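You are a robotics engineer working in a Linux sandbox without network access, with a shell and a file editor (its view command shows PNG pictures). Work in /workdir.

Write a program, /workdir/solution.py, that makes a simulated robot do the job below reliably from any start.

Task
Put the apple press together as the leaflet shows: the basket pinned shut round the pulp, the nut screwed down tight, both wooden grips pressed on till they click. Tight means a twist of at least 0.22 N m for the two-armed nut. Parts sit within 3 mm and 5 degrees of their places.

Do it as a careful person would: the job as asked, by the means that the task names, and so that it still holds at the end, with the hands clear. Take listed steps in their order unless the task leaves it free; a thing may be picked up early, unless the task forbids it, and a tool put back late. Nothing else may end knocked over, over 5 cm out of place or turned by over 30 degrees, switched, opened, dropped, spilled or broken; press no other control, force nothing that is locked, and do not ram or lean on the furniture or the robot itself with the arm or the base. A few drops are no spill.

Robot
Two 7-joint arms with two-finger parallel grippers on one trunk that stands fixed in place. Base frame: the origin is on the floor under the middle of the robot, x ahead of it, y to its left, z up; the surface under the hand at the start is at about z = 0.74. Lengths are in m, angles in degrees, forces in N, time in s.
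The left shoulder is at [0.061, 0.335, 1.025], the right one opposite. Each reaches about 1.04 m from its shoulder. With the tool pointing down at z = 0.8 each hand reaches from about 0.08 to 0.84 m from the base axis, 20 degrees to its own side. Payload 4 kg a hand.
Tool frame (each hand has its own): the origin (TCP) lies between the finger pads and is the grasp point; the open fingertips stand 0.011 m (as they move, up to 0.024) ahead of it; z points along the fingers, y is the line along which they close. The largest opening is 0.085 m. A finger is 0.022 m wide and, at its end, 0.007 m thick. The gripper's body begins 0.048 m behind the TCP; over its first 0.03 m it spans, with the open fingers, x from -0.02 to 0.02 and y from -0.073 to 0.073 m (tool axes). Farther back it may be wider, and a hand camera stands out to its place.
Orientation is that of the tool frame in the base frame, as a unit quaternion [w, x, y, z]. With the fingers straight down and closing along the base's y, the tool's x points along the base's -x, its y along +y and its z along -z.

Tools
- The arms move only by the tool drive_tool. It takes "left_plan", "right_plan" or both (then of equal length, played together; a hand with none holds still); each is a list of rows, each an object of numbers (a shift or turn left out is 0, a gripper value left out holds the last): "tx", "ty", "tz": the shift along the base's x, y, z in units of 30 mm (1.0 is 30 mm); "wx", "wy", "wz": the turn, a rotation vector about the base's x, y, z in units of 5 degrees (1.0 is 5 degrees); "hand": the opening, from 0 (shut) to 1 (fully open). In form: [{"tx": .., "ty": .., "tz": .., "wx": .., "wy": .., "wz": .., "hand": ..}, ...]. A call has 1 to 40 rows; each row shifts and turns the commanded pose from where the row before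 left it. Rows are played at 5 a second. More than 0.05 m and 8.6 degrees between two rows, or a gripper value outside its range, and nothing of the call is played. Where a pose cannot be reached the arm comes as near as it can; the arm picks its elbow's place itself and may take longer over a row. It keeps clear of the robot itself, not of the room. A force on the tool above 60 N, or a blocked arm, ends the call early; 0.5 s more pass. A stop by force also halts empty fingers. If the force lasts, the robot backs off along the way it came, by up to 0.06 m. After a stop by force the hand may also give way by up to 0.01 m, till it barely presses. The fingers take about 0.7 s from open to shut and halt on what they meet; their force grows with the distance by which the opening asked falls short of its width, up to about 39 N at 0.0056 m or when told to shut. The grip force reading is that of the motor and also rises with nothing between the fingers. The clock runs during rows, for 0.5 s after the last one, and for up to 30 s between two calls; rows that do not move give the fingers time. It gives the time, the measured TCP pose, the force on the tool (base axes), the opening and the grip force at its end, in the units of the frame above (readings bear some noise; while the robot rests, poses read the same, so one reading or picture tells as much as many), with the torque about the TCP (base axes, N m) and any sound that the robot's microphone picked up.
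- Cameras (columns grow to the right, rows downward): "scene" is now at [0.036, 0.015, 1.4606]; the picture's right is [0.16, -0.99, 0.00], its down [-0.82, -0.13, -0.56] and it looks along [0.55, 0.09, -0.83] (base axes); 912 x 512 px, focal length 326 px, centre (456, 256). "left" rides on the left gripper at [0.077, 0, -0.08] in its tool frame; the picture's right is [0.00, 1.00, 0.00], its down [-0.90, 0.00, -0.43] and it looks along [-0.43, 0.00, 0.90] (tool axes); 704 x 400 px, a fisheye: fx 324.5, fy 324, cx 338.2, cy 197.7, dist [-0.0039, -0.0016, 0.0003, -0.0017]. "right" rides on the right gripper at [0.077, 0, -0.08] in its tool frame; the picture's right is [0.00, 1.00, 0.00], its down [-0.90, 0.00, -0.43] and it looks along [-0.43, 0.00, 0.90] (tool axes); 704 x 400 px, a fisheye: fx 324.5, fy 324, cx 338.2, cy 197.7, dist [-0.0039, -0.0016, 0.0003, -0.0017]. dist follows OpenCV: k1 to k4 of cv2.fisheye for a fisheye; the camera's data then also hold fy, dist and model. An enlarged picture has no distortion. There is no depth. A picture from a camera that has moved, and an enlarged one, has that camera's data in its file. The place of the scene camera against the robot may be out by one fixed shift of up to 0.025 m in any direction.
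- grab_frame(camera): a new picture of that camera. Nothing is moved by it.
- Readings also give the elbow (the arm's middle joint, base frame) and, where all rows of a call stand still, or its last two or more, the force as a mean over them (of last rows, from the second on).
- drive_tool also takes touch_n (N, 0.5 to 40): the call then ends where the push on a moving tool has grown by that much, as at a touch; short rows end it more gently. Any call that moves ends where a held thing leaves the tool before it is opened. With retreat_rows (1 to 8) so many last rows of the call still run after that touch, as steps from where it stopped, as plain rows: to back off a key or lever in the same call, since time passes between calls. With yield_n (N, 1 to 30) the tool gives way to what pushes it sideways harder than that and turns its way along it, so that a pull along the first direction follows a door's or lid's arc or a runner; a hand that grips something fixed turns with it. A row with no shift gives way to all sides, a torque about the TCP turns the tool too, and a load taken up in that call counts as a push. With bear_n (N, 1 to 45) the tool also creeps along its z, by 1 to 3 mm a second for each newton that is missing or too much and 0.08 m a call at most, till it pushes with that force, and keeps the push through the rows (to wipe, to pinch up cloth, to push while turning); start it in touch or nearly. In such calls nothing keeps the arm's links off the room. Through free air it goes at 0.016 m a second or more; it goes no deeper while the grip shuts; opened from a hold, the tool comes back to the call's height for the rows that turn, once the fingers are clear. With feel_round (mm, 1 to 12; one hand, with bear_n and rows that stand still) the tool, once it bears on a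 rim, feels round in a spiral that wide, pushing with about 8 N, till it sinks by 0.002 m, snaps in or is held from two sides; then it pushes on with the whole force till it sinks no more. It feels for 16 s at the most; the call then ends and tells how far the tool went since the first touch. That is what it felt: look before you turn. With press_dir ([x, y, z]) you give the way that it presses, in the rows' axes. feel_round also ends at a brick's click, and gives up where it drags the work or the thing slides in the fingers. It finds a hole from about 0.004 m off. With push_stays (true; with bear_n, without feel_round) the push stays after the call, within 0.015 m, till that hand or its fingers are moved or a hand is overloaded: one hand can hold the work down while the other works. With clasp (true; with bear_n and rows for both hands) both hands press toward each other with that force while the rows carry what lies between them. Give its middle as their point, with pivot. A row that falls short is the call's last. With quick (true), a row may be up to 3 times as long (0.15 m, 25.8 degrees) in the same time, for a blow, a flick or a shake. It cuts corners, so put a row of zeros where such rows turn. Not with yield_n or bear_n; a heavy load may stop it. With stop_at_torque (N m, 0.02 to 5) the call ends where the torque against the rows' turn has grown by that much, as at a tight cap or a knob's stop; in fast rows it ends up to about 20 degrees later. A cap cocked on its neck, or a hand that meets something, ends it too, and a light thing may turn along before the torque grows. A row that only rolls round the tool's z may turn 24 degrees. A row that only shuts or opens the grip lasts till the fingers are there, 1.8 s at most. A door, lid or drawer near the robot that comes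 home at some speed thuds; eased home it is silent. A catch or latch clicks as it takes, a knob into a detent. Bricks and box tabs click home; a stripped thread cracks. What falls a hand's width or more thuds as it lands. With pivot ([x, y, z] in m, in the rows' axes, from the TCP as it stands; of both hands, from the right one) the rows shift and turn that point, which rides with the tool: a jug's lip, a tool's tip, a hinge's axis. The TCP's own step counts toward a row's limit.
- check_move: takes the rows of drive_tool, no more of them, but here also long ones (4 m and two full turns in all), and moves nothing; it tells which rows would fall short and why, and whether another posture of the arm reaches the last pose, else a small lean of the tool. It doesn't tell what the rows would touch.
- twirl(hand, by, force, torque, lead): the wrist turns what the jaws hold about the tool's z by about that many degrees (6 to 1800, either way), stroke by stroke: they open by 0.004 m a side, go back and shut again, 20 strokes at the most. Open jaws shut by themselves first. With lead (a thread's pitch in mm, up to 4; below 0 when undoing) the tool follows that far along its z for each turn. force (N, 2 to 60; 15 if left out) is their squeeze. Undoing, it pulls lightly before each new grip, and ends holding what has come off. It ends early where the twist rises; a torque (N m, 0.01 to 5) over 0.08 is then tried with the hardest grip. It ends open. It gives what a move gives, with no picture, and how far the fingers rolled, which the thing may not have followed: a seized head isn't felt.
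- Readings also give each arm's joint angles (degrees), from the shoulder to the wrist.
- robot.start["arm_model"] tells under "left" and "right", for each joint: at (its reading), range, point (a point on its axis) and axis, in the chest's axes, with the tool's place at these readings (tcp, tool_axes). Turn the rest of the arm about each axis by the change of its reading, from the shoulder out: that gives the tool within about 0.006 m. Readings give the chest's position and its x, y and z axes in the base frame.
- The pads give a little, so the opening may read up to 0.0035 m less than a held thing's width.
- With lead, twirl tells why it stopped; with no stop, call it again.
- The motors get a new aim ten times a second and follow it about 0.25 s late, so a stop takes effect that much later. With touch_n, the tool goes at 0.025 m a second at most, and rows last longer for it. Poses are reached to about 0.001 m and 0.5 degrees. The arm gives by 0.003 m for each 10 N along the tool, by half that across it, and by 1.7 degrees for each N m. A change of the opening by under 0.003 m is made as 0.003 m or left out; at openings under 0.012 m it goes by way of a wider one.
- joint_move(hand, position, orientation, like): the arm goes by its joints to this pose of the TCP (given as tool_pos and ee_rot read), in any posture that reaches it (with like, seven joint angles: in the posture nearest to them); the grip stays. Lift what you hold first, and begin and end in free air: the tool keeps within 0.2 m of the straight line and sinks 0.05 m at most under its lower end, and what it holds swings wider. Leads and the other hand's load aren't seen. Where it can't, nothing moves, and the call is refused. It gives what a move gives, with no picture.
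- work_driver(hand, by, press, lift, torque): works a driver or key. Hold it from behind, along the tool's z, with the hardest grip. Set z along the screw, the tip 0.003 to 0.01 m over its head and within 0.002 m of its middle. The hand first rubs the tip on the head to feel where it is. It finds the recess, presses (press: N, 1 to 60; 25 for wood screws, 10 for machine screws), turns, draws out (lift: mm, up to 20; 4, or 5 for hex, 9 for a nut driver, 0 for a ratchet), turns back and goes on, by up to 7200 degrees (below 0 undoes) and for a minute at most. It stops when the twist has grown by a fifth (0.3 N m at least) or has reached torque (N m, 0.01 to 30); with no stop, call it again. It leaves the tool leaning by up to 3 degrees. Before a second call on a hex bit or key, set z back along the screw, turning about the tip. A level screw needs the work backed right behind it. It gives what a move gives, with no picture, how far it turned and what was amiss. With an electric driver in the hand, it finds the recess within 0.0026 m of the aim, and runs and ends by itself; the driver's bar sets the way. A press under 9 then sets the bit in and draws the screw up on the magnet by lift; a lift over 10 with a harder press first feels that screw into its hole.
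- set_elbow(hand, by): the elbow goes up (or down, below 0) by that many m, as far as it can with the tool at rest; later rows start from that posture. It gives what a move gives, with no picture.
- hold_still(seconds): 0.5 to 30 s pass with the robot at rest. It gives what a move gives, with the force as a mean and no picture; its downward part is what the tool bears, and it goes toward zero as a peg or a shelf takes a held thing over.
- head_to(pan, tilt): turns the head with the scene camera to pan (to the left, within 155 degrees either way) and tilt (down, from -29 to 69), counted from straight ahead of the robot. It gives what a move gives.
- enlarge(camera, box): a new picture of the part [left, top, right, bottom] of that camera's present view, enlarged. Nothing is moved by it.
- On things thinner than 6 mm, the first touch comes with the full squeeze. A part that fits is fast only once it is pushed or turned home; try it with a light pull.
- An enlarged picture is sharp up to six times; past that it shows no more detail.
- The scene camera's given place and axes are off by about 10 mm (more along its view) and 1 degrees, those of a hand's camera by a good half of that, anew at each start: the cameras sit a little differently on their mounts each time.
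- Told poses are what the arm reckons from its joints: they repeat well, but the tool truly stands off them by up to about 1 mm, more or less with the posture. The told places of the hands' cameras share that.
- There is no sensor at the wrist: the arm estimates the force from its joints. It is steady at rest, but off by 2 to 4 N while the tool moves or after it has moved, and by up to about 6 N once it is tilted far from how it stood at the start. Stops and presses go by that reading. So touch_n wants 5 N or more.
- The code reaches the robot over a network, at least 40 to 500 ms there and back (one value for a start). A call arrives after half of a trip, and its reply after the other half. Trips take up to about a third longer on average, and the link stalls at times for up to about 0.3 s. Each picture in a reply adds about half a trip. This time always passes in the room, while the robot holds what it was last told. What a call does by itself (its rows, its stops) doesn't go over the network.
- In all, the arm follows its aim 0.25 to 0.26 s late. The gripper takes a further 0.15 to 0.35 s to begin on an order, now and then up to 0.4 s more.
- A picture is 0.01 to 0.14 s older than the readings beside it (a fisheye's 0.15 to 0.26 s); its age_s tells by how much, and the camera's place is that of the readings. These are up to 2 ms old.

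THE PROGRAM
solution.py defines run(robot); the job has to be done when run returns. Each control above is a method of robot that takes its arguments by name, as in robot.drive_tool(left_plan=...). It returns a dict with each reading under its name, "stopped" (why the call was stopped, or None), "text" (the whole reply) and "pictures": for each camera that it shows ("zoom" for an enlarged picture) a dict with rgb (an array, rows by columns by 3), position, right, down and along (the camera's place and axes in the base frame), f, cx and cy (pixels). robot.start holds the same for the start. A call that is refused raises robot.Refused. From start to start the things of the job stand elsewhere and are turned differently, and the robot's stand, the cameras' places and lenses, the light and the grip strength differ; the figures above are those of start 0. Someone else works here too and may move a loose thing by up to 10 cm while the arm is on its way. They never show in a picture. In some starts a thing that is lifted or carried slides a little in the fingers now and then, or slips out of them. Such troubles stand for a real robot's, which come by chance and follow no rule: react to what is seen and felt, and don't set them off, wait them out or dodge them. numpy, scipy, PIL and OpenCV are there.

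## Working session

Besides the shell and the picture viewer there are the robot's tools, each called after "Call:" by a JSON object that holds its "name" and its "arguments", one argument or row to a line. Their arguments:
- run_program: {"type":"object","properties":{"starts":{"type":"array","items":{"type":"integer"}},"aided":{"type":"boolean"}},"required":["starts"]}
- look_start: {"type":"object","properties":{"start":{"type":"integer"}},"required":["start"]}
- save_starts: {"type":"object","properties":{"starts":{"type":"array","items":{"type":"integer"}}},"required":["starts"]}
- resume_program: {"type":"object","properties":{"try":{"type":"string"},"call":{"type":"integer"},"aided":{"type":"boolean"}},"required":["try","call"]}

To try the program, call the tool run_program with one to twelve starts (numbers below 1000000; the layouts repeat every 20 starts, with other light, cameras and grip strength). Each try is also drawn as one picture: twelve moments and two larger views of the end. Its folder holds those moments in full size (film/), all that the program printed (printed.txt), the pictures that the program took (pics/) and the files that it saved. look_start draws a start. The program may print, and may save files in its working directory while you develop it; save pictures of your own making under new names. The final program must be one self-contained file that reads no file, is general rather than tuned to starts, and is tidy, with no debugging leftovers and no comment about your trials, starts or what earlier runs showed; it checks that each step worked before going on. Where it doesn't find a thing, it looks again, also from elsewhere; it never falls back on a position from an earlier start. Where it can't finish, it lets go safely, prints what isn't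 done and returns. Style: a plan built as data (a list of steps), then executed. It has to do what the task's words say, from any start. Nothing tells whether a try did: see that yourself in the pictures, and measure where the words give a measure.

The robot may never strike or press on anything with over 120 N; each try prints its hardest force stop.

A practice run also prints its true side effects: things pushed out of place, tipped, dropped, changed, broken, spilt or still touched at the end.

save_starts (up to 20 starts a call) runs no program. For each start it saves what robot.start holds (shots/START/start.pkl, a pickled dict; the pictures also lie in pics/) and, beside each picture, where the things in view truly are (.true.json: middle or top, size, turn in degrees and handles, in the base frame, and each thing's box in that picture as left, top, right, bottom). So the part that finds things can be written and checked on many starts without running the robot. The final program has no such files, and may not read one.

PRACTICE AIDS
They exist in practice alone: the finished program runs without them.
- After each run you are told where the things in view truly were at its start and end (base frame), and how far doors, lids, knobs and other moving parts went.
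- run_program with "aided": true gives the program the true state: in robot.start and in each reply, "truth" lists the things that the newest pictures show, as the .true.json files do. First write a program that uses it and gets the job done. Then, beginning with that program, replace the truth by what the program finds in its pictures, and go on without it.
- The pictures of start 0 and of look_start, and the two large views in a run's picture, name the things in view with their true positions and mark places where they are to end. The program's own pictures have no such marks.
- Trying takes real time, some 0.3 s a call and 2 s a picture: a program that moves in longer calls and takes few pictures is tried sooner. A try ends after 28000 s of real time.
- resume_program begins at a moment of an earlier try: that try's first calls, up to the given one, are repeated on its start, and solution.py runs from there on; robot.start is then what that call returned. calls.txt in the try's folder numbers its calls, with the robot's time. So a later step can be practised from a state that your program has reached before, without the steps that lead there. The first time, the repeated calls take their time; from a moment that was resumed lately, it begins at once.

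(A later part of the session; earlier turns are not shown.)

```bash
cd /workdir && cp dev/final_v1.py solution.py && md5sum solution.py && ls dev && wc -l dev/p*.py && diff <(cat /tmp/dev_backup_4/p1_shapes.py /tmp/dev_backup_4/p2_vision.py /tmp/dev_backup_4/p3_motion.py /tmp/dev_backup_4/p4_job.py) <(cat dev/p1_shapes.py dev/p2_vision.py dev/p3_motion.py dev/p4_job.py)
```

```text
bb4b8724be6d3b4562bd3adf4031129a  solution.py
aid.py
base0.py
build.sh
chaos.py
chaos2.py
d0L.npy
d0R.npy
dbg.py
e1.py
e2.py
e3.py
e4.py
e5.py
e6.py
edit.py
ends.py
final_v1.py
geo.py
leaf.py
lg.sh
lg2.sh
lib.py
meas.py
mkres.py
off.py
old
p1_shapes.py
p2_vision.py
p3_motion.py
p4_job.py
probe66.py
res.py
resume.pkl
rp.py
sheet.py
st.py
t.py
t1.py
t10.py
t11.py
t12.py
t13.py
t14.py
t15.py
t16.py
t17.py
t18.py
t19.py
t2.py
t20.py
t21.py
t22.py
t23.py
t24.py
t25.py
t26.py
t3.py
t30.py
t31.py
t32.py
t4.py
t40.py
t5.py
t6.py
t7.py
t8.py
t9.py
tr.py
  245 dev/p1_shapes.py
  221 dev/p2_vision.py
  222 dev/p3_motion.py
  747 dev/p4_job.py
   11 dev/probe66.py
 1446 total
8c8
< from dataclasses import dataclass
---
> from dataclasses import dataclass, replace
223c223
<     [[(-96, y, 0), (-94, y, 0), (40, y, 265), (38, y, 265)] for y in (-210, 210)]) * MM), "paper"), spacing=10 * MM)
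---
>     [[(-96, y, 0), (-94, y, 0), (40, y, 265), (38, y, 265)] for y in (-210, 210)]) * MM), "paper"), spacing=4 * MM)
532c532
<         self.snaps = 0
---
>         self.stuck, self.snaps = False, 0
560,561c560,561
<         """Whether the shoulder has wound itself round toward the end of its range."""
<         return max(abs(self.joints[0]), abs(self.joints[2])) > 120
---
>         """Whether the arm has got stuck, wound its shoulder far round, or (with no load) bent its wrist backward."""
>         return self.stuck or max(abs(self.joints[0]), abs(self.joints[2])) > 120 or self.joints[5] < 0 and not self.load
623a624
>             self.stuck = True
635a637
>         self.stuck = False
681,684c683,686
<             if headroom(tool, width) > -2.5 * MM:
<                 cloud = hand_shape(round(opening / MM)).cloud
<                 gaps = self.gaps(carry(tool, cloud[cloud[:, 2] < fingertip(opening) - 6 * MM]), 0.015)
<                 if gaps.min() > 3 * MM:
---
>             if min(headroom(tool, width), headroom(tool, opening)) > -2.5 * MM:
>                 hand = hand_shape(round(opening / MM))
>                 gaps = self.gaps(carry(tool, hand.cloud[hand.cloud[:, 2] < fingertip(opening) - 6 * MM]), 0.015)
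>                 if gaps.min() > 3 * MM and not hand.hides(10 * Z, carry(inverse(tool), self.tree.data) + MM * Z).any():
691a694
> TAKING, LEAVING, TIGHT = 0.02, 0.012, 0.008  # how much wider than a part the fingers open
702c705,708
<     """The tool's pose in a part's frame, the part's width between the fingers, and how little it is liked."""
---
>     """The tool's pose in a part's frame, the part's width between the fingers, and how little it is liked.
> 
>     play is how much wider the fingers are open when they come to the part.
>     """
705a712
>     play: float = TAKING
766c773,774
< PIN_KIND = Kind(PIN, 2.5, 0.72, [], [resting(PIN, 90 * Y), resting(PIN, 180 * Y, [0])],
---
> PIN_KIND = Kind(PIN, 2.5, 0.72, [],
>                 [*(resting(PIN, side * 90 * Y, range(0, 180, 15)) for side in (1, -1)), resting(PIN, 180 * Y, [0])],
770c778,779
<                 + pinches(6, *both_ways((90, 4, 16), (130, 0, 18)), cost=2), ROUND)
---
>                 + pinches(15, *both_ways((90, 3, 50)), cost=2)
>                 + pinches(6, *both_ways((90, 4, 7), (130, 0, 18), (150, -2, 14)), cost=2), ROUND)
830c839
< TAKING, LEAVING = 0.02, 0.012  # how much wider than a part the fingers open
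---
> GUTTER, RIM = 0.03, 0.045  # the pan's floor round the basket, and the top of its wall, over the table
896c905
<         """Takes the hand out of the way; by its joints if the arm is twisted, or stuck high over the table."""
---
>         """Takes the hand out of the way; by its joints if the arm is twisted, once it is high over the table."""
900,901d908
<                 if not hand.twisted:
<                     return
903,904c910,915
<                 hand.move(levelled(hand.tool, max(hand.tool[2, 3], 1.05)))
<             hand.jump(PARKED[hand.side])
---
>                 high = levelled(hand.tool, max(hand.tool[2, 3], 1.08))
>                 hand.follow([pose(high[:3, 3]) @ pointing(lean_and_yaw(high)[1])], 0.02)
>                 if hand.tool[2, 3] < 1.02:
>                     raise
>             if hand.twisted:
>                 hand.jump(PARKED[hand.side])
998c1009
<     def spot(self, view, part, around, fallen):
---
>     def spot(self, view, part, around, fallen, floor):
1005c1016,1017
<         postures = [rests for rests in (part.kind.rests, *part.kind.falls * fallen) if rests]
---
>         postures = [[raised(rest, floor) for rest in rests]
>                     for rests in (part.kind.rests, *part.kind.falls * fallen) if rests]
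1018,1019c1030,1031
<     def find(self, parts, spots, fallen=False):
<         """Looks down on one spot of the table after another until all these parts are known."""
---
>     def find(self, parts, spots, fallen=False, floor=0):
>         """Looks down on one spot after another until all these parts are known, lying so high over the table."""
1026c1038
<                     self.spot(view, part, spot, fallen)
---
>                     self.spot(view, part, spot, fallen, floor)
1029c1041
<         """Searches for a part that has moved or fallen, in widening circles from where it was.
---
>         """Searches for a part that has moved or fallen: in widening circles from where it was, and in the gutter.
1037,1038c1049,1052
<         for spot in (last, *sorted(OVERLOOKS, key=lambda spot: np.linalg.norm(spot - last))):
<             self.find([*holders, part], [spot], fallen=True)
---
>         hunts = [([*holders, part], spot, 0) for spot in (last, *OVERLOOKS)]
>         hunts += [([part], (self.pan.frame[:3, 3] + 0.14 * toward(side))[:2], GUTTER) for side in range(45, 360, 90)]
>         for parts, spot, floor in sorted(hunts, key=lambda hunt: np.linalg.norm(hunt[1] - last) + 3 * hunt[2]):
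>             self.find(parts, [spot], True, floor)
1103c1117
<         if strain > 2:
---
>         if strain > 2 or hand.strain(backed(tool, 0.06)) > 3:
1118c1132
<                 taking = grasp.cost + self.whim() + self.cost(hand, room, part.frame, grasp, TAKING)
---
>                 taking = grasp.cost + self.whim() + self.cost(hand, room, part.frame, grasp, grasp.play)
1156c1170,1172
<             choice = self.plan(part, [*part.kind.grasps, *part.kind.aids], self.table_goals(part))
---
>             grasps = [*part.kind.grasps, *part.kind.aids]
>             grasps += [replace(grasp, play=TIGHT, cost=grasp.cost + 2) for grasp in grasps]
>             choice = self.plan(part, grasps, self.table_goals(part))
1165c1181
<         self.use(hand).spread(grasp.width + TAKING)
---
>         self.use(hand).spread(grasp.width + grasp.play)
1166a1183
>         self.misses.append(expected @ grasp.tool)  # it counts as one until it has succeeded
1178a1196
>                     self.misses.pop()
1180c1198
<             hand.spread(grasp.width + TAKING)
---
>             hand.spread(grasp.width + grasp.play)
1182d1199
<         self.misses.append(goal)
1187,1188c1204,1205
<         """Lifts the load a little. One that has rolled under the pan is first drawn out from there."""
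<         hand, shift = self.hand, 2 * MM * Z
---
>         """Lifts the load a little. One that lies under the pan or in its gutter is first drawn out from there."""
>         hand = self.hand
1190,1191c1207,1209
<         low = points[points[:, 2] < TABLE + 0.026]
<         pan = cKDTree(carry(self.pan.frame, PAN.cloud)[:, :2])
---
>         in_gutter = points[:, 2].min() > TABLE + GUTTER - 4 * MM
>         low = points[points[:, 2] < TABLE + (RIM if in_gutter else GUTTER - 4 * MM)]
>         pan, shift = cKDTree(carry(self.pan.frame, PAN.cloud)[:, :2]), np.zeros(3)
1194c1212,1213
<         hand.move(pose(shift) @ hand.tool, raised(pose(shift) @ hand.tool, 0.013), step=0.005)
---
>         start = raised(hand.tool, RIM - GUTTER if in_gutter else 2 * MM)
>         hand.move(start, pose(shift) @ start, raised(pose(shift) @ start, 0.013), step=0.005)
```

```bash
cd /workdir/dev && cat p1_shapes.py
```

```text
"""Puts the apple press together as its leaflet shows.

Every part is known by its shape and colours. The hand cameras find the parts by these models, on
the table, in the fingers and on the press. PLAN, at the end of the file, lists the leaflet's steps.
Lengths are in m and angles in degrees, unless a name or a comment says otherwise.
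"""
from copy import copy
from dataclasses import dataclass, replace
from functools import cache
from itertools import combinations, pairwise

import cv2
import numpy as np
from scipy.spatial import cKDTree
from scipy.spatial.transform import Rotation

MM = 0.001
TABLE = 0.74
X, Y, Z = np.eye(3)


# ---------------------------------------------------------------------------------------- poses

def pose(place=(0, 0, 0), turn=(0, 0, 0)):
    """A 4 x 4 pose from a place and a rotation vector."""
    result = np.eye(4)
    result[:3, :3] = Rotation.from_rotvec(np.asarray(turn, float), degrees=True).as_matrix()
    result[:3, 3] = place
    return result


def at(x, y, z, yaw=0):
    """A level pose, in mm."""
    return pose(np.array([x, y, z]) * MM, yaw * Z)


def raised(frame, by):
    return pose(by * Z) @ frame


def levelled(frame, height):
    return raised(frame, height - frame[2, 3])


def pivoted(frame, point, turn):
    return pose(point, turn) @ pose(-point) @ frame


def inverse(frame):
    return np.linalg.inv(frame)


def carry(frame, points):
    """Points given in a frame, as seen from outside it."""
    return np.asarray(points) @ frame[:3, :3].T + frame[:3, 3]


def unit(vectors):
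    return vectors / np.maximum(np.linalg.norm(vectors, axis=-1, keepdims=True), 1e-12)


def wrap(angle):
    return (angle + 180) % 360 - 180


def bearing(vector):
    return np.degrees(np.arctan2(vector[1], vector[0]))


def toward(angle):
    return np.array([np.cos(np.radians(angle)), np.sin(np.radians(angle)), 0])


def angle_between(a, b):
    return np.degrees(np.arccos(np.clip(unit(a) @ unit(b), -1, 1)))


def swing(a, b):
    """The rotation vector that takes direction a to direction b by the shortest way."""
    return unit(np.cross(a, b)) * angle_between(a, b)


def tilt(frame):
    return angle_between(frame[:3, 2], Z)


def apart(a, b):
    """The distance between two poses, seen from above."""
    return np.linalg.norm(a[:2, 3] - b[:2, 3])


# --------------------------------------------------------------------------------------- shapes

@dataclass
class Piece:
    """A closed solid: a cross-section (second axis of grid) swept along a path (first axis)."""
    grid: np.ndarray
    colour: str
    traced: bool = True


def capped(grid):
    """Closes both ends of an open sweep."""
    first, last = (np.broadcast_to(end.mean(0), end.shape)[None] for end in (grid[0], grid[-1]))
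    return np.concatenate([first, grid, last])


def lathe(colour, profile, at=(0, 0), arc=None, traced=True):
    """A solid of revolution; profile lists (radius, height) in mm, outward and then upward."""
    radius, height = np.array(profile, float).T
    start, end = arc or (0, 360)
    count = int(np.ceil((end - start) / 360 * (8 * np.sqrt(radius.max()) if traced else 20)))
    angles = np.radians(np.linspace(start, end, count + 1))[:, None]
    grid = np.stack([at[0] + radius * np.cos(angles), at[1] + radius * np.sin(angles),
                     height + 0 * angles], -1) * MM
    return Piece(capped(grid) if arc else grid[:-1], colour, traced)


def block(colour, xs, ys, zs, traced=True):
    """A box between the given bounds, in mm."""
    (x0, x1), (y0, y1), (z0, z1) = sorted(xs), sorted(ys), sorted(zs)
    grid = [[(x0, y, z0), (x1, y, z0), (x1, y, z1), (x0, y, z1)] for y in (y0, y1)]
    return Piece(capped(np.array(grid, float) * MM), colour, traced)


def cover(quads, spacing):
    """Points all over some faces."""
    points = []
    for a, b, c, d in quads:
        s, t = (np.linspace(0, 1, 2 + int(np.linalg.norm(side) / spacing))[:, None] for side in (b - a, d - a))
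        points += [(1 - k) * (a + s * (b - a)) + k * (d + s * (c - d)) for k in t]
    points = np.concatenate(points)
    return points[np.unique(np.round(points / spacing), axis=0, return_index=True)[1]]


class Shape:
    """The faces of some pieces, points on those faces, and points along the edges between them."""

    def __init__(self, *pieces, spacing=2 * MM):
        quads, colours, edges = [], [], []
        for piece in pieces:
            a = piece.grid
            b, d = np.roll(a, -1, 0), np.roll(a, -1, 1)
            corners = np.stack([a, b, np.roll(b, -1, 1), d], 2)
            area = np.cross(corners[:, :, 2] - a, d - b)
            real = np.linalg.norm(area, axis=2) > 1e-10
            normal = unit(area)
            quads.append(corners[real])
            colours += [piece.colour] * real.sum()
            for end, axis in ((b, 1), (d, 0)) if piece.traced else ():
                keep = real & np.roll(real, 1, axis) & (np.linalg.norm(end - a, axis=2) > 1e-6)
                for p, q, n, m in zip(a[keep], end[keep], normal[keep], np.roll(normal, 1, axis)[keep]):
                    count = max(1, round(np.linalg.norm(q - p) / spacing)) if n @ m < 0.9999 else 0
                    edges += [(p + (q - p) * (i + 0.5) / count, unit(q - p), n, m, piece.colour)
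                              for i in range(count)]
        self.quads, self.colours = np.concatenate(quads), np.array(colours)
        self.normals = unit(np.cross(self.quads[:, 2] - self.quads[:, 0], self.quads[:, 3] - self.quads[:, 1]))
        self.points, self.tangents, self.left, self.right, self.edge_colours = (
            np.array([edge[i] for edge in edges]) for i in range(5))
        self.corners, self.cloud = self.quads.reshape(-1, 3), cover(self.quads, 2 * spacing)
        self.middle = (self.corners.min(0) + self.corners.max(0)) / 2
        self.radius = np.linalg.norm(self.cloud - self.middle, axis=1).max()

    def lowest(self, frame):
        return carry(frame, self.corners)[:, 2].min()

    def hides(self, eye, points):
        """Which points lie behind this shape, seen from eye (all in the shape's frame)."""
        front = ((eye - self.quads[:, 0]) * self.normals).sum(1) > 0
        quads, normals = self.quads[front] - eye, self.normals[front]
        rays = (points - eye).astype(np.float32)
        hit = rays @ normals.T < (quads[:, 0] * normals).sum(1) - 0.3 * MM
        for i in range(4):
            hit &= rays @ np.cross(quads[:, i], quads[:, (i + 1) % 4]).T.astype(np.float32) <= 0
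        return hit.any(1)


def basket_half(eye_colour, low, high):
    eye = [(3.75, low), (8, low), (8, high), (5.3, high), (3.75, high - 1.3)]
    return Shape(
        *(lathe("wood", [(56.5, 0), (64, 0), (64, 85), (56.5, 85)], arc=(a - 8.8, a + 8.8))
          for a in range(-80, 81, 20)),
        *(lathe("black", [(64, z), (65.7, z), (65.7, z + 13), (64, z + 13)], arc=(-88, 88), traced=False)
          for z in (14, 58)),
        *(lathe(eye_colour, eye, at=(0, y)) for y in (-80, 80)),
        spacing=3 * MM)


def ring(colour, radius, height, bevel):
    return Shape(lathe(colour, [
        (9, 1.5), (10.5, 0), (radius - bevel, 0), (radius, bevel), (radius, height - bevel),
        (radius - bevel, height), (10.5, height), (9, height - 1.5)]))


# The press's x axis points along the spout, a basket half's to its middle stave, the nut's along an arm.
PAN = Shape(
    lathe("red", [(87, 30), (92, 30), (92, 42.2), (87, 42.8)], arc=(6, 354)),
    lathe("red", [(0, 24), (88, 24), (88, 30), (0, 30)], traced=False),
    block("red", (88, 118), (-9, 9), (26, 30), traced=False),
    *(block("red", (91, 118.5), (side * 9, side * 12.5), (26, 40)) for side in (-1, 1)),
    lathe("pulp", [(0, 30), (54, 30), (54, 85), (49, 90), (0, 90)], traced=False),
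    lathe("steel", [(0, 90), (7.8, 90), (7.8, 177), (0, 177)], traced=False),
    lathe("steel", [(0, 177), (8, 177), (8, 178), (5.5, 181.5), (0, 181.5)]),
    spacing=3 * MM)
SPOUT = Shape(block("red", (95, 118.5), (-12.5, 12.5), (26, 40)))
BLACK_HALF = basket_half("black", 45, 58.4)
RED_HALF = basket_half("red", 59.3, 73)
PIN = Shape(
    lathe("steel", [(0, 0), (1.5, 0), (3, 3), (3, 32), (0, 32)]),
    lathe("brass", [(0, 32), (7.5, 32), (7.5, 52), (5.5, 54), (0, 54)]), spacing=1 * MM)
HOLDER = Shape(block("wood", (-25, 25), (-25, 25), (0, 36)))
DISC = Shape(lathe("wood", [(9.2, 0), (54, 0), (54.3, 11.5), (53.5, 13), (20, 13), (20, 32), (9.2, 32)]))
SPACER = ring("brown", 25, 15, 1)
WASHER = ring("steel", 19, 8, 0.4)
NUT = Shape(
    lathe("red", [(8.3, 0), (15.5, 0), (15.5, 24), (9.4, 24), (8.3, 22.8)]),
    *(block("red", (side * 15, side * 45), (-5.8, 5.8), (9, 17)) for side in (-1, 1)),
    *(lathe("red", [(0, 10), (9, 10), (9, 19), (0, 19)], at=(x, 0)) for x in (-53, 53)),
    *(lathe("steel", [(0, 19), (4, 19), (4, 38), (2.7, 40), (0, 40)], at=(x, 0)) for x in (-53, 53)))
GRIP = Shape(lathe("wood", [(4.3, 0), (10, 0), (10, 20), (12, 25), (12, 37), (9, 42), (0, 42), (0, 21), (4.3, 21)]),
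             spacing=1.5 * MM)
LEAFLET = Shape(Piece(capped(np.array(
    [[(-96, y, 0), (-94, y, 0), (40, y, 265), (38, y, 265)] for y in (-210, 210)]) * MM), "paper"), spacing=4 * MM)


def fingertip(opening):
    """How far the fingertips stand ahead of the TCP: they swing on a link as they open."""
    return np.sqrt(0.0575 ** 2 - (opening / 2 - 0.0058) ** 2) - 0.0332


@cache
def hand_shape(opening, whole=True):
    """The fingers and the palm in the tool frame, at an opening in mm; with whole, also the wrist and its fittings."""
    gap, tip = opening / 2, fingertip(opening * MM) / MM
    boxes = [((-20, 20), (-40, 40), (-80, -48))]
    for side in (-1, 1):
        boxes += [((-11.5, 11.5), (side * gap, side * (gap + 8)), (tip - 20, tip)),
                  ((-13, 13), (side * gap, side * (gap + 15)), (tip - 38, tip - 18)),
                  ((-19, 19), (side * gap, side * (gap + 33)), (tip - 62, tip - 38)),
                  ((-19, 19), (side * 20, side * (62 + 0.28 * gap)), (-80, tip - 62))]
    if whole:
        boxes += [((-40, 40), (-45, 45), (-140, -78)), ((-55, 55), (-55, 55), (-330, -140)),
                  ((40, 97), (-20, 20), (-115, -82)), ((40, 100), (-62, 62), (-190, -125)),
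                  ((-55, -40), (-22, 22), (-140, -83))]
    return Shape(*(block("black", *box, traced=False) for box in boxes), spacing=4 * MM)
```

```bash
cd /workdir/dev && cat p3_motion.py
```

```text
# ---------------------------------------------------------------------------------------- hands

SHOULDERS = {"left": np.array([0.061, 0.335, 1.025]), "right": np.array([0.061, -0.335, 1.025])}
UPPER_ARM, FOREARM, WRIST_TO_TCP = 0.4208, 0.3143, 0.3095
CAMERA = pose((0.077, 0, -0.08)) @ pose(turn=-25.5 * Y) @ pose(turn=90 * Z)
WIDEST = 0.085
MIDLINE = 0.08  # each hand keeps to its own side of this y where it can
EASY_JOINTS = [-30, 20, 0, 80, 0, 85, 15]


class Trouble(Exception):
    """Something went wrong; another attempt may mend it."""


def pointing(yaw, pitch=0):
    """The tool pointing down with its camera toward yaw + 180; pitch leans its body away from the camera."""
    return pose(turn=yaw * Z) @ pose(turn=(180 + pitch) * Y)


def backed(tool, by):
    return tool @ pose(-by * Z)


def camera_over(point, height, yaw, pitch):
    """The tool's pose that has its camera straight over a point, at a height."""
    tool = pointing(yaw, pitch)
    return pose(np.array([point[0], point[1], height]) - (tool @ CAMERA)[:3, 3]) @ tool


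def camera_on(point, distance, tool):
    """A tool's pose, shifted so that its camera has a point at a distance, clear of the fingers."""
    return pose(point - carry(tool @ CAMERA, distance * unit(Z - 0.14 * Y))) @ tool


def lean_and_yaw(tool):
    lean = swing(-Z, tool[:3, 2])
    return lean, bearing(-(pose(turn=-lean) @ tool)[:3, 0])


def headroom(tool, opening):
    """How far a hand could sink before its fingertips touch the table or its body comes close to it."""
    corners = hand_shape(round(opening / MM)).corners
    return min(carry(tool, corners)[:, 2] - 0.06 * (fingertip(opening) - corners[:, 2])) - TABLE


def drive_row(start, end):
    shift = (end[:3, 3] - start[:3, 3]) / 0.03
    turn = Rotation.from_matrix(end[:3, :3] @ start[:3, :3].T).as_rotvec(degrees=True) / 5
    return dict(zip(("tx", "ty", "tz", "wx", "wy", "wz"), map(float, (*shift, *turn))))


class Hand:
    """One arm with its gripper and camera. readings is shared by both hands and holds the newest reply.

    load is the part in the fingers, hold its pose in the tool frame; snaps counts the snaps heard.
    """

    def __init__(self, robot, side, readings):
        self.robot, self.side, self.readings = robot, side, readings
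        self.shoulder = SHOULDERS[side]
        self.mount = np.eye(4)
        self.table = table_colour(readings["pictures"][side]["rgb"])
        self.load = self.hold = None
        self.stuck, self.snaps = False, 0

    @property
    def tool(self):
        w, x, y, z = self.readings[f"{self.side}_ee_rot"]
        return pose(self.readings[f"{self.side}_tool_pos"], Rotation.from_quat([x, y, z, w]).as_rotvec(degrees=True))

    @property
    def opening(self):
        return self.readings[f"{self.side}_grip_width"]

    @property
    def torque(self):
        """The torque on the tool about the vertical."""
        return self.readings[f"{self.side}_moment"][2]

    @property
    def body(self):
        """Points all over the hand and its load, in the tool frame."""
        points = hand_shape(round(self.opening / MM)).cloud
        return np.concatenate([points, carry(self.hold, self.load.shape.cloud)]) if self.load else points

    @property
    def joints(self):
        return self.readings[f"{self.side}_joint angles"]

    @property
    def twisted(self):
        """Whether the arm has got stuck, wound its shoulder far round, or (with no load) bent its wrist backward."""
        return self.stuck or max(abs(self.joints[0]), abs(self.joints[2])) > 120 or self.joints[5] < 0 and not self.load

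    def easy_yaw(self, point):
        """The tool's yaw over a point that leaves the last joint in the middle of its range."""
        return bearing(point[:2] - self.shoulder[:2]) + 180

    def wrist(self, tool):
        """Roughly how far the last joint stands from the middle of its range at a pose."""
        return wrap(lean_and_yaw(tool)[1] - self.easy_yaw(tool[:3, 3]))

    def strain(self, tool):
        """How hard a pose is on the arm; over 2 it is too near the trunk, or the end of its reach or of a joint."""
        wrist = backed(tool, WRIST_TO_TCP)[:3, 3]
        stretch, along = np.linalg.norm(wrist - self.shoulder), unit(wrist - self.shoulder)
        across = max((MIDLINE - wrist[1]) * np.sign(self.shoulder[1]), 0)
        from_trunk = max(np.hypot(wrist[0], max(abs(wrist[1]) - 0.3, 0)), 0.05)
        cosine = np.clip((FOREARM ** 2 + stretch ** 2 - UPPER_ARM ** 2) / (2 * FOREARM * stretch), -1, 1)
        forearm = cosine * along - np.sqrt(1 - cosine ** 2) * unit(Z - along * along[2])
        bend, roll = angle_between(forearm, tool[:3, 2]), self.wrist(tool)
        return (((stretch - 0.495) / 0.21) ** 8 + ((bend - 62) / 45) ** 8 + (roll / 130) ** 8
                + (roll / 300) ** 2 + (across / 0.22) ** 2 + (0.16 / from_trunk) ** 6)

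    def call(self, control, **arguments):
        """Calls a control of the robot, and notices when the load is lost."""
        try:
            reply = getattr(self.robot, control)(**arguments)
        except self.robot.Refused as refusal:
            raise Trouble(f"{control} was refused: {refusal}") from refusal
        self.readings.update(reply)
        self.snaps += any("heard" in line and "snap" in line for line in reply["text"].splitlines())
        if part := self.load:
            part.frame = self.tool @ self.hold
            if self.opening < 3 * MM or "left the tool" in reply["text"]:
                self.load, part.known = None, False
                raise Trouble(f"the {part.name} slipped out of the fingers")
        return reply

    def drive(self, rows, **options):
        """Plays some rows. Tells whether they all ran, with no stop and none out of reach."""
        reply = self.call("drive_tool", **{f"{self.side}_plan": rows}, **options)
        return not reply["stopped"] and "out of reach" not in reply["text"]

    def path(self, start, goal, step):
        """Poses along a straight line, turning the way round that the wrist's range allows."""
        (lean, yaw), (last_lean, last_yaw) = lean_and_yaw(start), lean_and_yaw(goal)
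        shift, turn = goal[:3, 3] - start[:3, 3], wrap(last_yaw - yaw)
        if abs(turn) > 20:
            rough = self.wrist(goal) - self.joints[6] * (1 if self.side == "right" else -1)
            turn = rough + wrap(turn - rough)
        count = int(max(np.linalg.norm(shift) / step, (abs(turn) + np.linalg.norm(last_lean - lean)) / 8)) + 1
        return [pose(start[:3, 3] + k * shift, lean + k * (last_lean - lean)) @ pointing(yaw + k * turn)
                for k in np.linspace(0, 1, count + 1)]

    def follow(self, goals, step, **options):
        """Goes straight from goal to goal and settles. Tells whether it got through without a stop."""
        poses = [self.tool]
        for goal in goals:
            poses += self.path(poses[-1], goal, step)[1:]
        rows = [drive_row(*pair) for pair in pairwise(poses + poses[-1:] * 2)]
        return all(self.drive(rows[i:i + 40], **options) for i in range(0, len(rows), 40))

    def move(self, *goals, step=0.02):
        if not self.follow(goals, step):
            self.stuck = True
            raise Trouble(f"the {self.side} arm was stopped on its way")

    def feel(self, goal, step=3 * MM, force=6):
        """Goes slowly toward a pose until it touches something. Gives the distance that is left."""
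        self.follow([goal], step, touch_n=force)
        return np.linalg.norm(goal[:3, 3] - self.tool[:3, 3])

    def jump(self, goal):
        """Goes to a pose by the joints and into an easy posture, on a way that isn't known beforehand."""
        x, y, z, w = map(float, Rotation.from_matrix(goal[:3, :3]).as_quat())
        self.call("joint_move", hand=self.side, position=goal[:3, 3].tolist(), orientation=[w, x, y, z],
                  like=EASY_JOINTS)
        self.stuck = False

    def roll(self, by, step=6, **options):
        """Turns about the vertical. Tells whether it got through without a stop."""
        count = int(abs(by) / step) + 1
        return self.drive([{"wz": float(by / count / 5)}] * count + [{"wz": 0.0}], **options)

    def spread(self, opening):
        self.load = None
        self.drive([{"hand": float(min(opening / WIDEST, 1))}])

    def look(self, point, half):
        """An enlarged picture that shows a point and so much room round it."""
        seen = carry(inverse(self.tool @ CAMERA), point)
        middle = (338, 198) + 324 * unit(seen[:2]) * np.radians(angle_between(seen, Z))
        size = np.clip(324 * np.arctan(half / np.linalg.norm(seen)), 45, 200)
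        middle = np.clip(middle, size, np.array([704, 400]) - size)
        reply = self.call("enlarge", camera=self.side, box=[int(edge) for edge in (*middle - size, *middle + size)])
        picture = reply["pictures"]["zoom"]
        fingers = hand_shape(round(self.opening / MM), False), self.tool
        return View(picture, self.mount, table_colour(picture["rgb"], self.table), fingers)


class Room:
    """The free room over the table between some things, given as (shape, pose)."""

    def __init__(self, things):
        self.tree = cKDTree(np.concatenate([carry(frame, shape.cloud) for shape, frame in things] + [-Z[None]]))
        self.crowdings = {}

    def gaps(self, points, most):
        return np.minimum(self.tree.query(points, distance_upper_bound=most)[0], most)

    def clear(self, tool, body, margin):
        """The lowest pose, from this one up, at which a body keeps a margin from everything."""
        while True:
            points = carry(tool, body)
            if min(self.gaps(points, margin).min(), points[:, 2].min() - TABLE) >= margin:
                return tool
            tool = raised(tool, 0.007)

    def crowding(self, tool, width, opening):
        """How cramped a hand is that opens from a width: 0 with room to spare, infinite where it would touch."""
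        key = (*tool[:3].round(3).flat, width, opening)
        if key not in self.crowdings:
            self.crowdings[key] = np.inf
            if min(headroom(tool, width), headroom(tool, opening)) > -2.5 * MM:
                hand = hand_shape(round(opening / MM))
                gaps = self.gaps(carry(tool, hand.cloud[hand.cloud[:, 2] < fingertip(opening) - 6 * MM]), 0.015)
                if gaps.min() > 3 * MM and not hand.hides(10 * Z, carry(inverse(tool), self.tree.data) + MM * Z).any():
                    self.crowdings[key] = 300 * ((0.015 - gaps) ** 2).sum()
        return self.crowdings[key]
```

```bash
cd /workdir/dev && sed -n 1,380p p4_job.py
```

```text
# ---------------------------------------------------------------------------------------- parts

ROUND, ACROSS = range(0, 360, 15), (-90, 90)
TAKING, LEAVING, TIGHT = 0.02, 0.012, 0.008  # how much wider than a part the fingers open


def resting(shape, turn=(0, 0, 0), yaws=ROUND, lift=0):
    """Poses of a turned shape on the table, with its middle over the origin."""
    frame = pose(turn=turn) @ pose(-shape.middle)
    return [pose((TABLE + lift * MM - shape.lowest(frame)) * Z, yaw * Z) @ frame for yaw in yaws]


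@dataclass
class Grasp:
    """The tool's pose in a part's frame, the part's width between the fingers, and how little it is liked.

    play is how much wider the fingers are open when they come to the part.
    """
    tool: np.ndarray
    width: float
    cost: float
    play: float = TAKING


def pinches(width, *styles, yaws=ROUND, place=np.eye(4), cost=0):
    """Grasps of a width (mm) about the z axis of place.

    A style is (pitch, how far the fingertips reach past that axis, their height), in degrees and mm.
    """
    return [Grasp(backed(place @ at(0, 0, 0, yaw) @ at(-past * np.sign(pitch), 0, height) @ pointing(0, pitch),
                         fingertip(width * MM)), width * MM, cost + abs(pitch) / 100 + 0.5 * (pitch < 0))
            for pitch, past, height in styles for yaw in yaws]


def both_ways(*styles):
    return [(side * pitch, past, height) for pitch, past, height in styles for side in (1, -1)]


@dataclass
class Kind:
    """What parts of one sort have in common.

    margin: half the width of its slimmest telling feature, in mm. proof: the quality of fit that tells it from
    other things. rests: its upright poses on the table; falls: lists of those it may take after a fall.
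    grasps serve to put it on the press, aids only to set it straight. turns: yaws that serve as well on the press.
    """
    shape: Shape
    margin: float
    proof: float
    rests: list
    falls: list = ()
    grasps: list = ()
    aids: list = ()
    turns: list = (0,)


def half_kind(shape):
    staves = {angle: at(0, 0, 0, angle) @ at(60.2, 0, 0) for angle in (0, -40, 40, -60, 60, -80, 80)}
    by_the_top = [grasp for stave in staves.values()
                  for grasp in pinches(9, (0, 0, 68), *both_ways((45, 4, 70)), yaws=ACROSS, place=stave, cost=1)]
    by_an_edge = [grasp for angle in (-80, 80)
                  for grasp in pinches(9, *both_ways((90, 7, 30)), yaws=ACROSS, place=staves[angle], cost=1)]
    return Kind(shape, 4, 0.65, resting(shape, yaws=range(0, 360, 6)),
                [resting(shape, side * 90 * Y, range(0, 360, 6)) for side in (1, -1)],
                pinches(9, *both_ways((25, 4, 68)), yaws=ACROSS, place=staves[0]), by_the_top + by_an_edge)


def ring_kind(shape, margin, width, tips):
    return Kind(shape, margin, 0.72, resting(shape, yaws=[0]), [resting(shape, 90 * Y)],
                pinches(width, (0, 0, tips)),
                pinches(width, *both_ways((25, 4, 6), (45, 8, 9), (90, 10, 5)))
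                + pinches(width, *both_ways((45, -1, 9)), cost=2) + pinches(width - 2, *both_ways((45, -9, 9)), cost=4),
                ROUND)


def lengthwise(length, radius):
    """Grasps of a lying rod by its two ends."""
    styles = (0, 0, 1 - radius), *both_ways((30, 2, 6.5 - radius), (50, 2, 9.5 - radius))
    return pinches(length, *styles, yaws=ACROSS, place=pose(length / 2 * MM * Z, -90 * Y), cost=1.5)


HOLDER_KIND = Kind(HOLDER, 4, 0.75, resting(HOLDER, yaws=range(0, 90, 10)))
PIN_KIND = Kind(PIN, 2.5, 0.72, [],
                [*(resting(PIN, side * 90 * Y, range(0, 180, 15)) for side in (1, -1)), resting(PIN, 180 * Y, [0])],
                pinches(15, (0, 0, 35))
                + pinches(15, *both_ways((30, -3, 40.5), (45, -1.3, 38.2), (60, 1, 36.5)), cost=1),
                pinches(15, *both_ways((90, 6.5, 43), (135, 0, 45.5))) + lengthwise(54, 7.5)
                + pinches(15, *both_ways((90, 3, 50)), cost=2)
                + pinches(6, *both_ways((90, 4, 7), (130, 0, 18), (150, -2, 14)), cost=2), ROUND)
SPACER_KIND = ring_kind(SPACER, 3, 50, 1.5)
GRIP_KIND = Kind(GRIP, 3, 0.62, resting(GRIP, yaws=[0]), [resting(GRIP, 90 * Y), resting(GRIP, 180 * Y, [0])],
                 pinches(24, (0, 0, 12), (25, 3, 16))
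                 + pinches(24, *both_ways((30, 0.5, 25.5), (45, 2.2, 23.2), (60, 4.5, 21.5)), cost=1),
                 pinches(24, *both_ways((90, 10.5, 28), (135, 2.2, 31.8))) + lengthwise(42, 11), ROUND)
NUT_KIND = Kind(NUT, 3, 0.58, resting(NUT, yaws=range(0, 180, 6)), [resting(NUT, 90 * X, range(0, 360, 6))],
                pinches(31, (0, 0, 4), yaws=(0, 180)),
                pinches(31, *both_ways((25, 4, 7)), yaws=(0, 180))
                + [grasp for end in (-53, 53) for grasp in
                   pinches(8, *both_ways((45, 0, 28), (90, 6, 32)), yaws=ACROSS, place=at(end, 0, 0), cost=1)], ROUND)
KINDS = {
    "pan": Kind(PAN, 6, 0.5, resting(PAN, yaws=[0], lift=24)),
    "leaflet": Kind(LEAFLET, 10, 0.4, resting(LEAFLET, yaws=range(-40, 41, 4))),
    "black-eyed half": half_kind(BLACK_HALF),
    "red-eyed half": half_kind(RED_HALF),
    "disc": Kind(DISC, 5, 0.7, resting(DISC, yaws=[0]), [], pinches(40, (25, 3, 19)),
                 pinches(40, (0, 0, 19), *both_ways((40, 5, 22))), ROUND),
    "first holder": HOLDER_KIND, "second holder": HOLDER_KIND,
    "first pin": PIN_KIND, "second pin": PIN_KIND,
    "nut": NUT_KIND,
    "first spacer": SPACER_KIND, "second spacer": SPACER_KIND,
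    "washer": ring_kind(WASHER, 2.5, 38, 1),
    "first grip": GRIP_KIND, "second grip": GRIP_KIND,
}
LOOKALIKES = {BLACK_HALF: RED_HALF, RED_HALF: BLACK_HALF}


@dataclass(eq=False)
class Part:
    """frame is where it was last seen, known tells whether that still holds, fitted whether it is on the press."""
    name: str
    kind: Kind
    frame: np.ndarray = None
    known: bool = False
    fitted: bool = False

    @property
    def shape(self):
        return self.kind.shape

    @property
    def middle(self):
        return carry(self.frame, self.shape.middle)


@dataclass
class Seat:
    """Where a part belongs, in the frame of a base part, and how much higher it may come to rest."""
    base: str
    place: np.ndarray
    slack: float = 4 * MM


# ---------------------------------------------------------------------------------------- bench

OVERLOOKS = np.array([(0.5, 0.1), (0.5, 0.4), (0.48, -0.18), (0.66, 0.1), (0.35, 0.25), (0.35, -0.05),
                      (0.62, -0.32), (0.62, 0.5), (0.36, 0.52), (0.38, -0.38)])
PARKED = {"left": pose((0.42, 0.6, 1.12)) @ pointing(210), "right": pose((0.46, -0.48, 1.12)) @ pointing(160)}
NUDGES = [(0, 0), (0, 0), (1.2, 0), (-1.2, 0), (0, 1.2), (0, -1.2), (1.8, 1.8), (-1.8, -1.8), (1.8, -1.8), (-1.8, 1.8)]
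GUTTER, RIM = 0.03, 0.045  # the pan's floor round the basket, and the top of its wall, over the table


def leeway(frame):
    """How far a fit may shift (mm) and turn a part from a pose at which it rests."""
    return (10, 10, 0.3, 0, 0, 10) if tilt(frame) < 1 and frame[2, 3] < TABLE + 5 * MM else (6, 6, 1.5, 4, 4, 10)


def outline(view, part, frame):
    """How well the colours in a picture agree with the outline of a part at this pose."""
    return contrast(view, part.shape, frame, grid(), 0.7 * part.kind.margin * MM)[0]


def best_fit(fits, lead=0):
    """The fit of the highest quality; the first one has so much of a lead."""
    first, *others = fits
    return max([first, *others], key=lambda fit: fit.quality + lead * (fit is first))


class Bench:
    """The robot's two hands, of which one works at a time, and what it knows of the things on the table."""

    def __init__(self, robot):
        readings = dict(robot.start)
        self.hands = {side: Hand(robot, side, readings) for side in SHOULDERS}
        self.hand = None
        self.parts = {name: Part(name, kind) for name, kind in KINDS.items()}
        self.pan = self.parts["pan"]
        self.setbacks = 0
        self.misses = []
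        self.chance = np.random.default_rng(0)

    def scenery(self, left_out=None):
        return [(part.shape, part.frame) for part in self.parts.values() if part.known and part is not left_out]

    def whim(self):
        """A small random cost that makes a choice come out differently after a setback."""
        return min(self.setbacks, 3) * 0.3 * self.chance.random()

    # Moving about

    def travel(self, goal, hovering=False):
        """Goes to a pose through free air, or with hovering to the lowest free pose over it.

        A load stays low over the table and rises only just before the press.
        """
        hand = self.hand
        room, body, start = Room(self.scenery(hand.load)), hand.body, hand.tool
        margin, step = (0.018, 0.02) if hand.load else (0.03, 0.035)
        goal = room.clear(goal, body, margin) if hovering else goal
        low, high = sorted((start[2, 3], goal[2, 3]))

        def free_height(tool):
            if hand.load:
                tool = levelled(tool, high if apart(tool, self.pan.frame) < 0.17 else low)
            else:
                tool = levelled(tool, max(tool[2, 3], min(high, 0.9)))
            roomy = room.clear(tool, body, margin)
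            return (roomy if hand.strain(roomy) < 4 else room.clear(tool, body, 0.01))[2, 3]

        poses = hand.path(start, goal, step)
        heights = np.array([start[2, 3], *map(free_height, poses), goal[2, 3]])
        heights = np.minimum(np.maximum.accumulate(heights), np.maximum.accumulate(heights[::-1])[::-1])
        hand.move(*(levelled(tool, heights[i:i + 3].max()) for i, tool in enumerate(poses)), goal, step=step)

    def park(self):
        """Takes the hand out of the way; by its joints if the arm is twisted, once it is high over the table."""
        if hand := self.hand:
            try:
                self.travel(PARKED[hand.side])
            except Trouble:
                high = levelled(hand.tool, max(hand.tool[2, 3], 1.08))
                hand.follow([pose(high[:3, 3]) @ pointing(lean_and_yaw(high)[1])], 0.02)
                if hand.tool[2, 3] < 1.02:
                    raise
            if hand.twisted:
                hand.jump(PARKED[hand.side])

    def use(self, hand):
        """Gives the work to a hand, untwisted and with the other one out of its way."""
        if hand is not self.hand:
            self.hand = next(other for other in self.hands.values() if other is not hand)
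            self.park()
            self.hand = hand
        if hand.twisted:
            self.park()
        return hand

    def nearer_hand(self, point):
        return self.hands["left" if point[1] > MIDLINE else "right"]

    def overlook(self, spot):
        """A wide picture of the table from over a spot."""
        hand = self.use(self.nearer_hand(spot))
        self.travel(camera_over(spot, 1.18, hand.easy_yaw(spot), 14))
        hand.spread(WIDEST)
        return hand.look(np.append(spot, TABLE), 0.3)

    # Finding things

    def look_at(self, part, frame):
        return self.hand.look(carry(frame, part.shape.middle), 1.2 * part.shape.radius + 0.012)

    def fit(self, views, part, start, spread, **options):
        return refine(views, part.shape, start, spread, blockers=self.scenery(part), **options)

    def is_taken(self, part, frame):
        """Whether a part at this pose would lie in another thing that is known."""
        points = carry(frame, part.shape.cloud)
        low, high = points[:, 2].min() + 4 * MM, points[:, 2].max() - MM
        for shape, place in self.scenery(part):
            other = carry(place, shape.cloud)
            tree = cKDTree(other[(low < other[:, 2]) & (other[:, 2] < high), :2])
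            if np.mean(tree.query(points[:, :2])[0] < 5 * MM) > 0.4:
                return True
        return False

    def exposure(self, part, frame, eye):
        """The share of a part at this pose that no other thing hides from an eye."""
        points = carry(frame, some(part.shape.cloud, 80))
        hidden = [shape.hides(carry(inverse(place), eye), carry(inverse(place), points))
                  for shape, place in self.scenery(part)]
        return 1 - np.any(hidden, 0).mean()

    def evidence(self, view, part, fit, doubt=0):
        """How well a picture bears out a fit; 0 if it shows too little of the part or something else explains it."""
        in_view, in_all = (len(visible_edges(view, part.shape, fit.frame, 300, blockers).points)
                           for blockers in ([view.fingers, *self.scenery(part)], ()))
        lookalike = LOOKALIKES.get(part.shape)
        rivals = [other for other in self.parts.values() if other.shape is lookalike and not other.known]
        own, *others = (outline(view, candidate, fit.frame) for candidate in (part, *rivals))
        shown = fit.quality > part.kind.proof - doubt and in_view > (0.4 - doubt) * in_all
        return fit.quality * own * (shown and own > max([0.15, *others]))

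    def accept(self, view, part, fit):
        part.known = self.evidence(view, part, fit) > 0
        part.frame = fit.frame if part.known else part.frame
        return part.known

    def recognise(self, views, part, frame, postures):
        """Fits a part that is at about this pose, or there in another posture."""
        there, margin = pose(carry(frame, part.shape.middle) * (1, 1, 0)), part.kind.margin * MM
        starts = [search(views[0], part.shape, [there @ rest for rest in rests], grid(0.012, margin / 2), margin)[0][1]
                  for rests in postures]
        return best_fit(self.fit(views, part, start, leeway(start)) for start in (frame, *starts))

    def sight(self, part, frame, postures):
        view = self.look_at(part, frame)
        return view, part, self.recognise([view], part, frame, postures)

    def inspect(self, part, frame, postures):
        """Looks from two sides whether a part is at about this pose; it may lean on something or lie on top of it."""
        middle, views = carry(frame, part.shape.middle), []
        hand = self.use(self.nearer_hand(middle))
        tools = {side: min((camera_on(middle, 0.2 + part.shape.radius, pose(turn=25 * toward(side)) @ pointing(yaw, 18))
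                            for yaw in ROUND), key=hand.strain) for side in range(0, 360, 30)}
        costs = {side: hand.strain(tool) - 5 * self.exposure(part, frame, (tool @ CAMERA)[:3, 3]) + self.whim()
                 for side, tool in tools.items()}
        pairs = [pair for pair in combinations(costs, 2) if abs(wrap(pair[0] - pair[1])) >= 90]
        for side in sorted(min(pairs, key=lambda pair: costs[pair[0]] + costs[pair[1]]), key=costs.get):
            self.travel(tools[side], hovering=True)
            views.append(self.look_at(part, frame))
        fit = self.recognise(views, part, frame, postures)
        if fit.quality < 0.9:
            turns = [0 * Z] + [angle * toward(side) for angle in (20, 40) for side in range(0, 360, 45)]
            leaning = [self.fit(views, part, pivoted(fit.frame, carry(fit.frame, part.shape.middle), turn),
                                (8, 8, 8, 15, 15, 15), reach=8 * MM) for turn in turns]
            fit = best_fit([fit, *leaning], lead=0.04)
        return not self.is_taken(part, fit.frame) and any(self.accept(view, part, fit) for view in views)

    def spot(self, view, part, around, fallen, floor):
        """Searches a wide picture round a point of the table, and looks closely at the likeliest places."""
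        pins = [frame for shape, frame in self.scenery() if shape is PIN]
        sockets = [frame @ at(0, 0, 4) for shape, frame in self.scenery() if shape is HOLDER and part.shape is PIN
                   and view.shows(frame[:3, 3]) and all(apart(frame, pin) > 0.01 for pin in pins)]
        if any(self.accept(*self.sight(part, socket, [])) for socket in sockets):
            return True
        postures = [[raised(rest, floor) for rest in rests]
                    for rests in (part.kind.rests, *part.kind.falls * fallen) if rests]
        frames = [pose((*around, 0)) @ rest for rests in postures for rest in rests]
        margin = part.kind.margin * MM
        places = [frame for score, frame in search(view, part.shape, frames, grid(0.2, 1.3 * margin), margin)[:12]
                  if score > 0.22 and not self.is_taken(part, frame) and self.exposure(part, frame, view.eye) > 0.25]
        sightings = (self.sight(part, frame, postures) for frame in places[:8])
        sightings = (sighting for sighting in sightings if not self.is_taken(part, sighting[2].frame))
        if not fallen:
            return any(self.accept(*sighting) for sighting in sightings)
        hints = [(self.evidence(*sighting, doubt=0.15), sighting[2].frame) for sighting in sightings]
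        hints.sort(key=lambda hint: -hint[0])
        return any(self.inspect(part, frame, postures) for evidence, frame in hints[:2] if evidence)

    def find(self, parts, spots, fallen=False, floor=0):
        """Looks down on one spot after another until all these parts are known, lying so high over the table."""
        for spot in spots:
            if all(part.known for part in parts):
                return
            view = self.overlook(spot)
            for part in parts:
                if not part.known:
                    self.spot(view, part, spot, fallen, floor)

    def find_again(self, part):
        """Searches for a part that has moved or fallen: in widening circles from where it was, and in the gutter.

        A pin may have gone with its holder, or stand in one that hasn't been found yet.
        """
        last = self.pan.middle[:2] if part.frame is None else np.clip(part.middle[:2], (0.32, -0.42), (0.68, 0.55))
        holders = [other for other in self.parts.values() if other.shape is HOLDER and part.shape is PIN]
        for holder in holders:
            holder.known = holder.known and np.linalg.norm(holder.middle[:2] - last) > 0.02
        hunts = [([*holders, part], spot, 0) for spot in (last, *OVERLOOKS)]
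        hunts += [([part], (self.pan.frame[:3, 3] + 0.14 * toward(side))[:2], GUTTER) for side in range(45, 360, 90)]
        for parts, spot, floor in sorted(hunts, key=lambda hunt: np.linalg.norm(hunt[1] - last) + 3 * hunt[2]):
            self.find(parts, [spot], True, floor)
            if part.known:
                return
        raise Trouble(f"the {part.name} is nowhere to be seen")

    def move_pan(self, frame):
        change = frame @ inverse(self.pan.frame)
        for part in self.parts.values():
            if part.fitted or part is self.pan:
                part.frame = change @ part.frame

    def see_press(self):
        """Looks at the press from where the hand is, and brings its pose up to date.

        Once the nut is on, the pan's turn no longer matters and is left as it is: the nut's own is measured.
        """
        pan, last = self.pan, self.pan.frame
```

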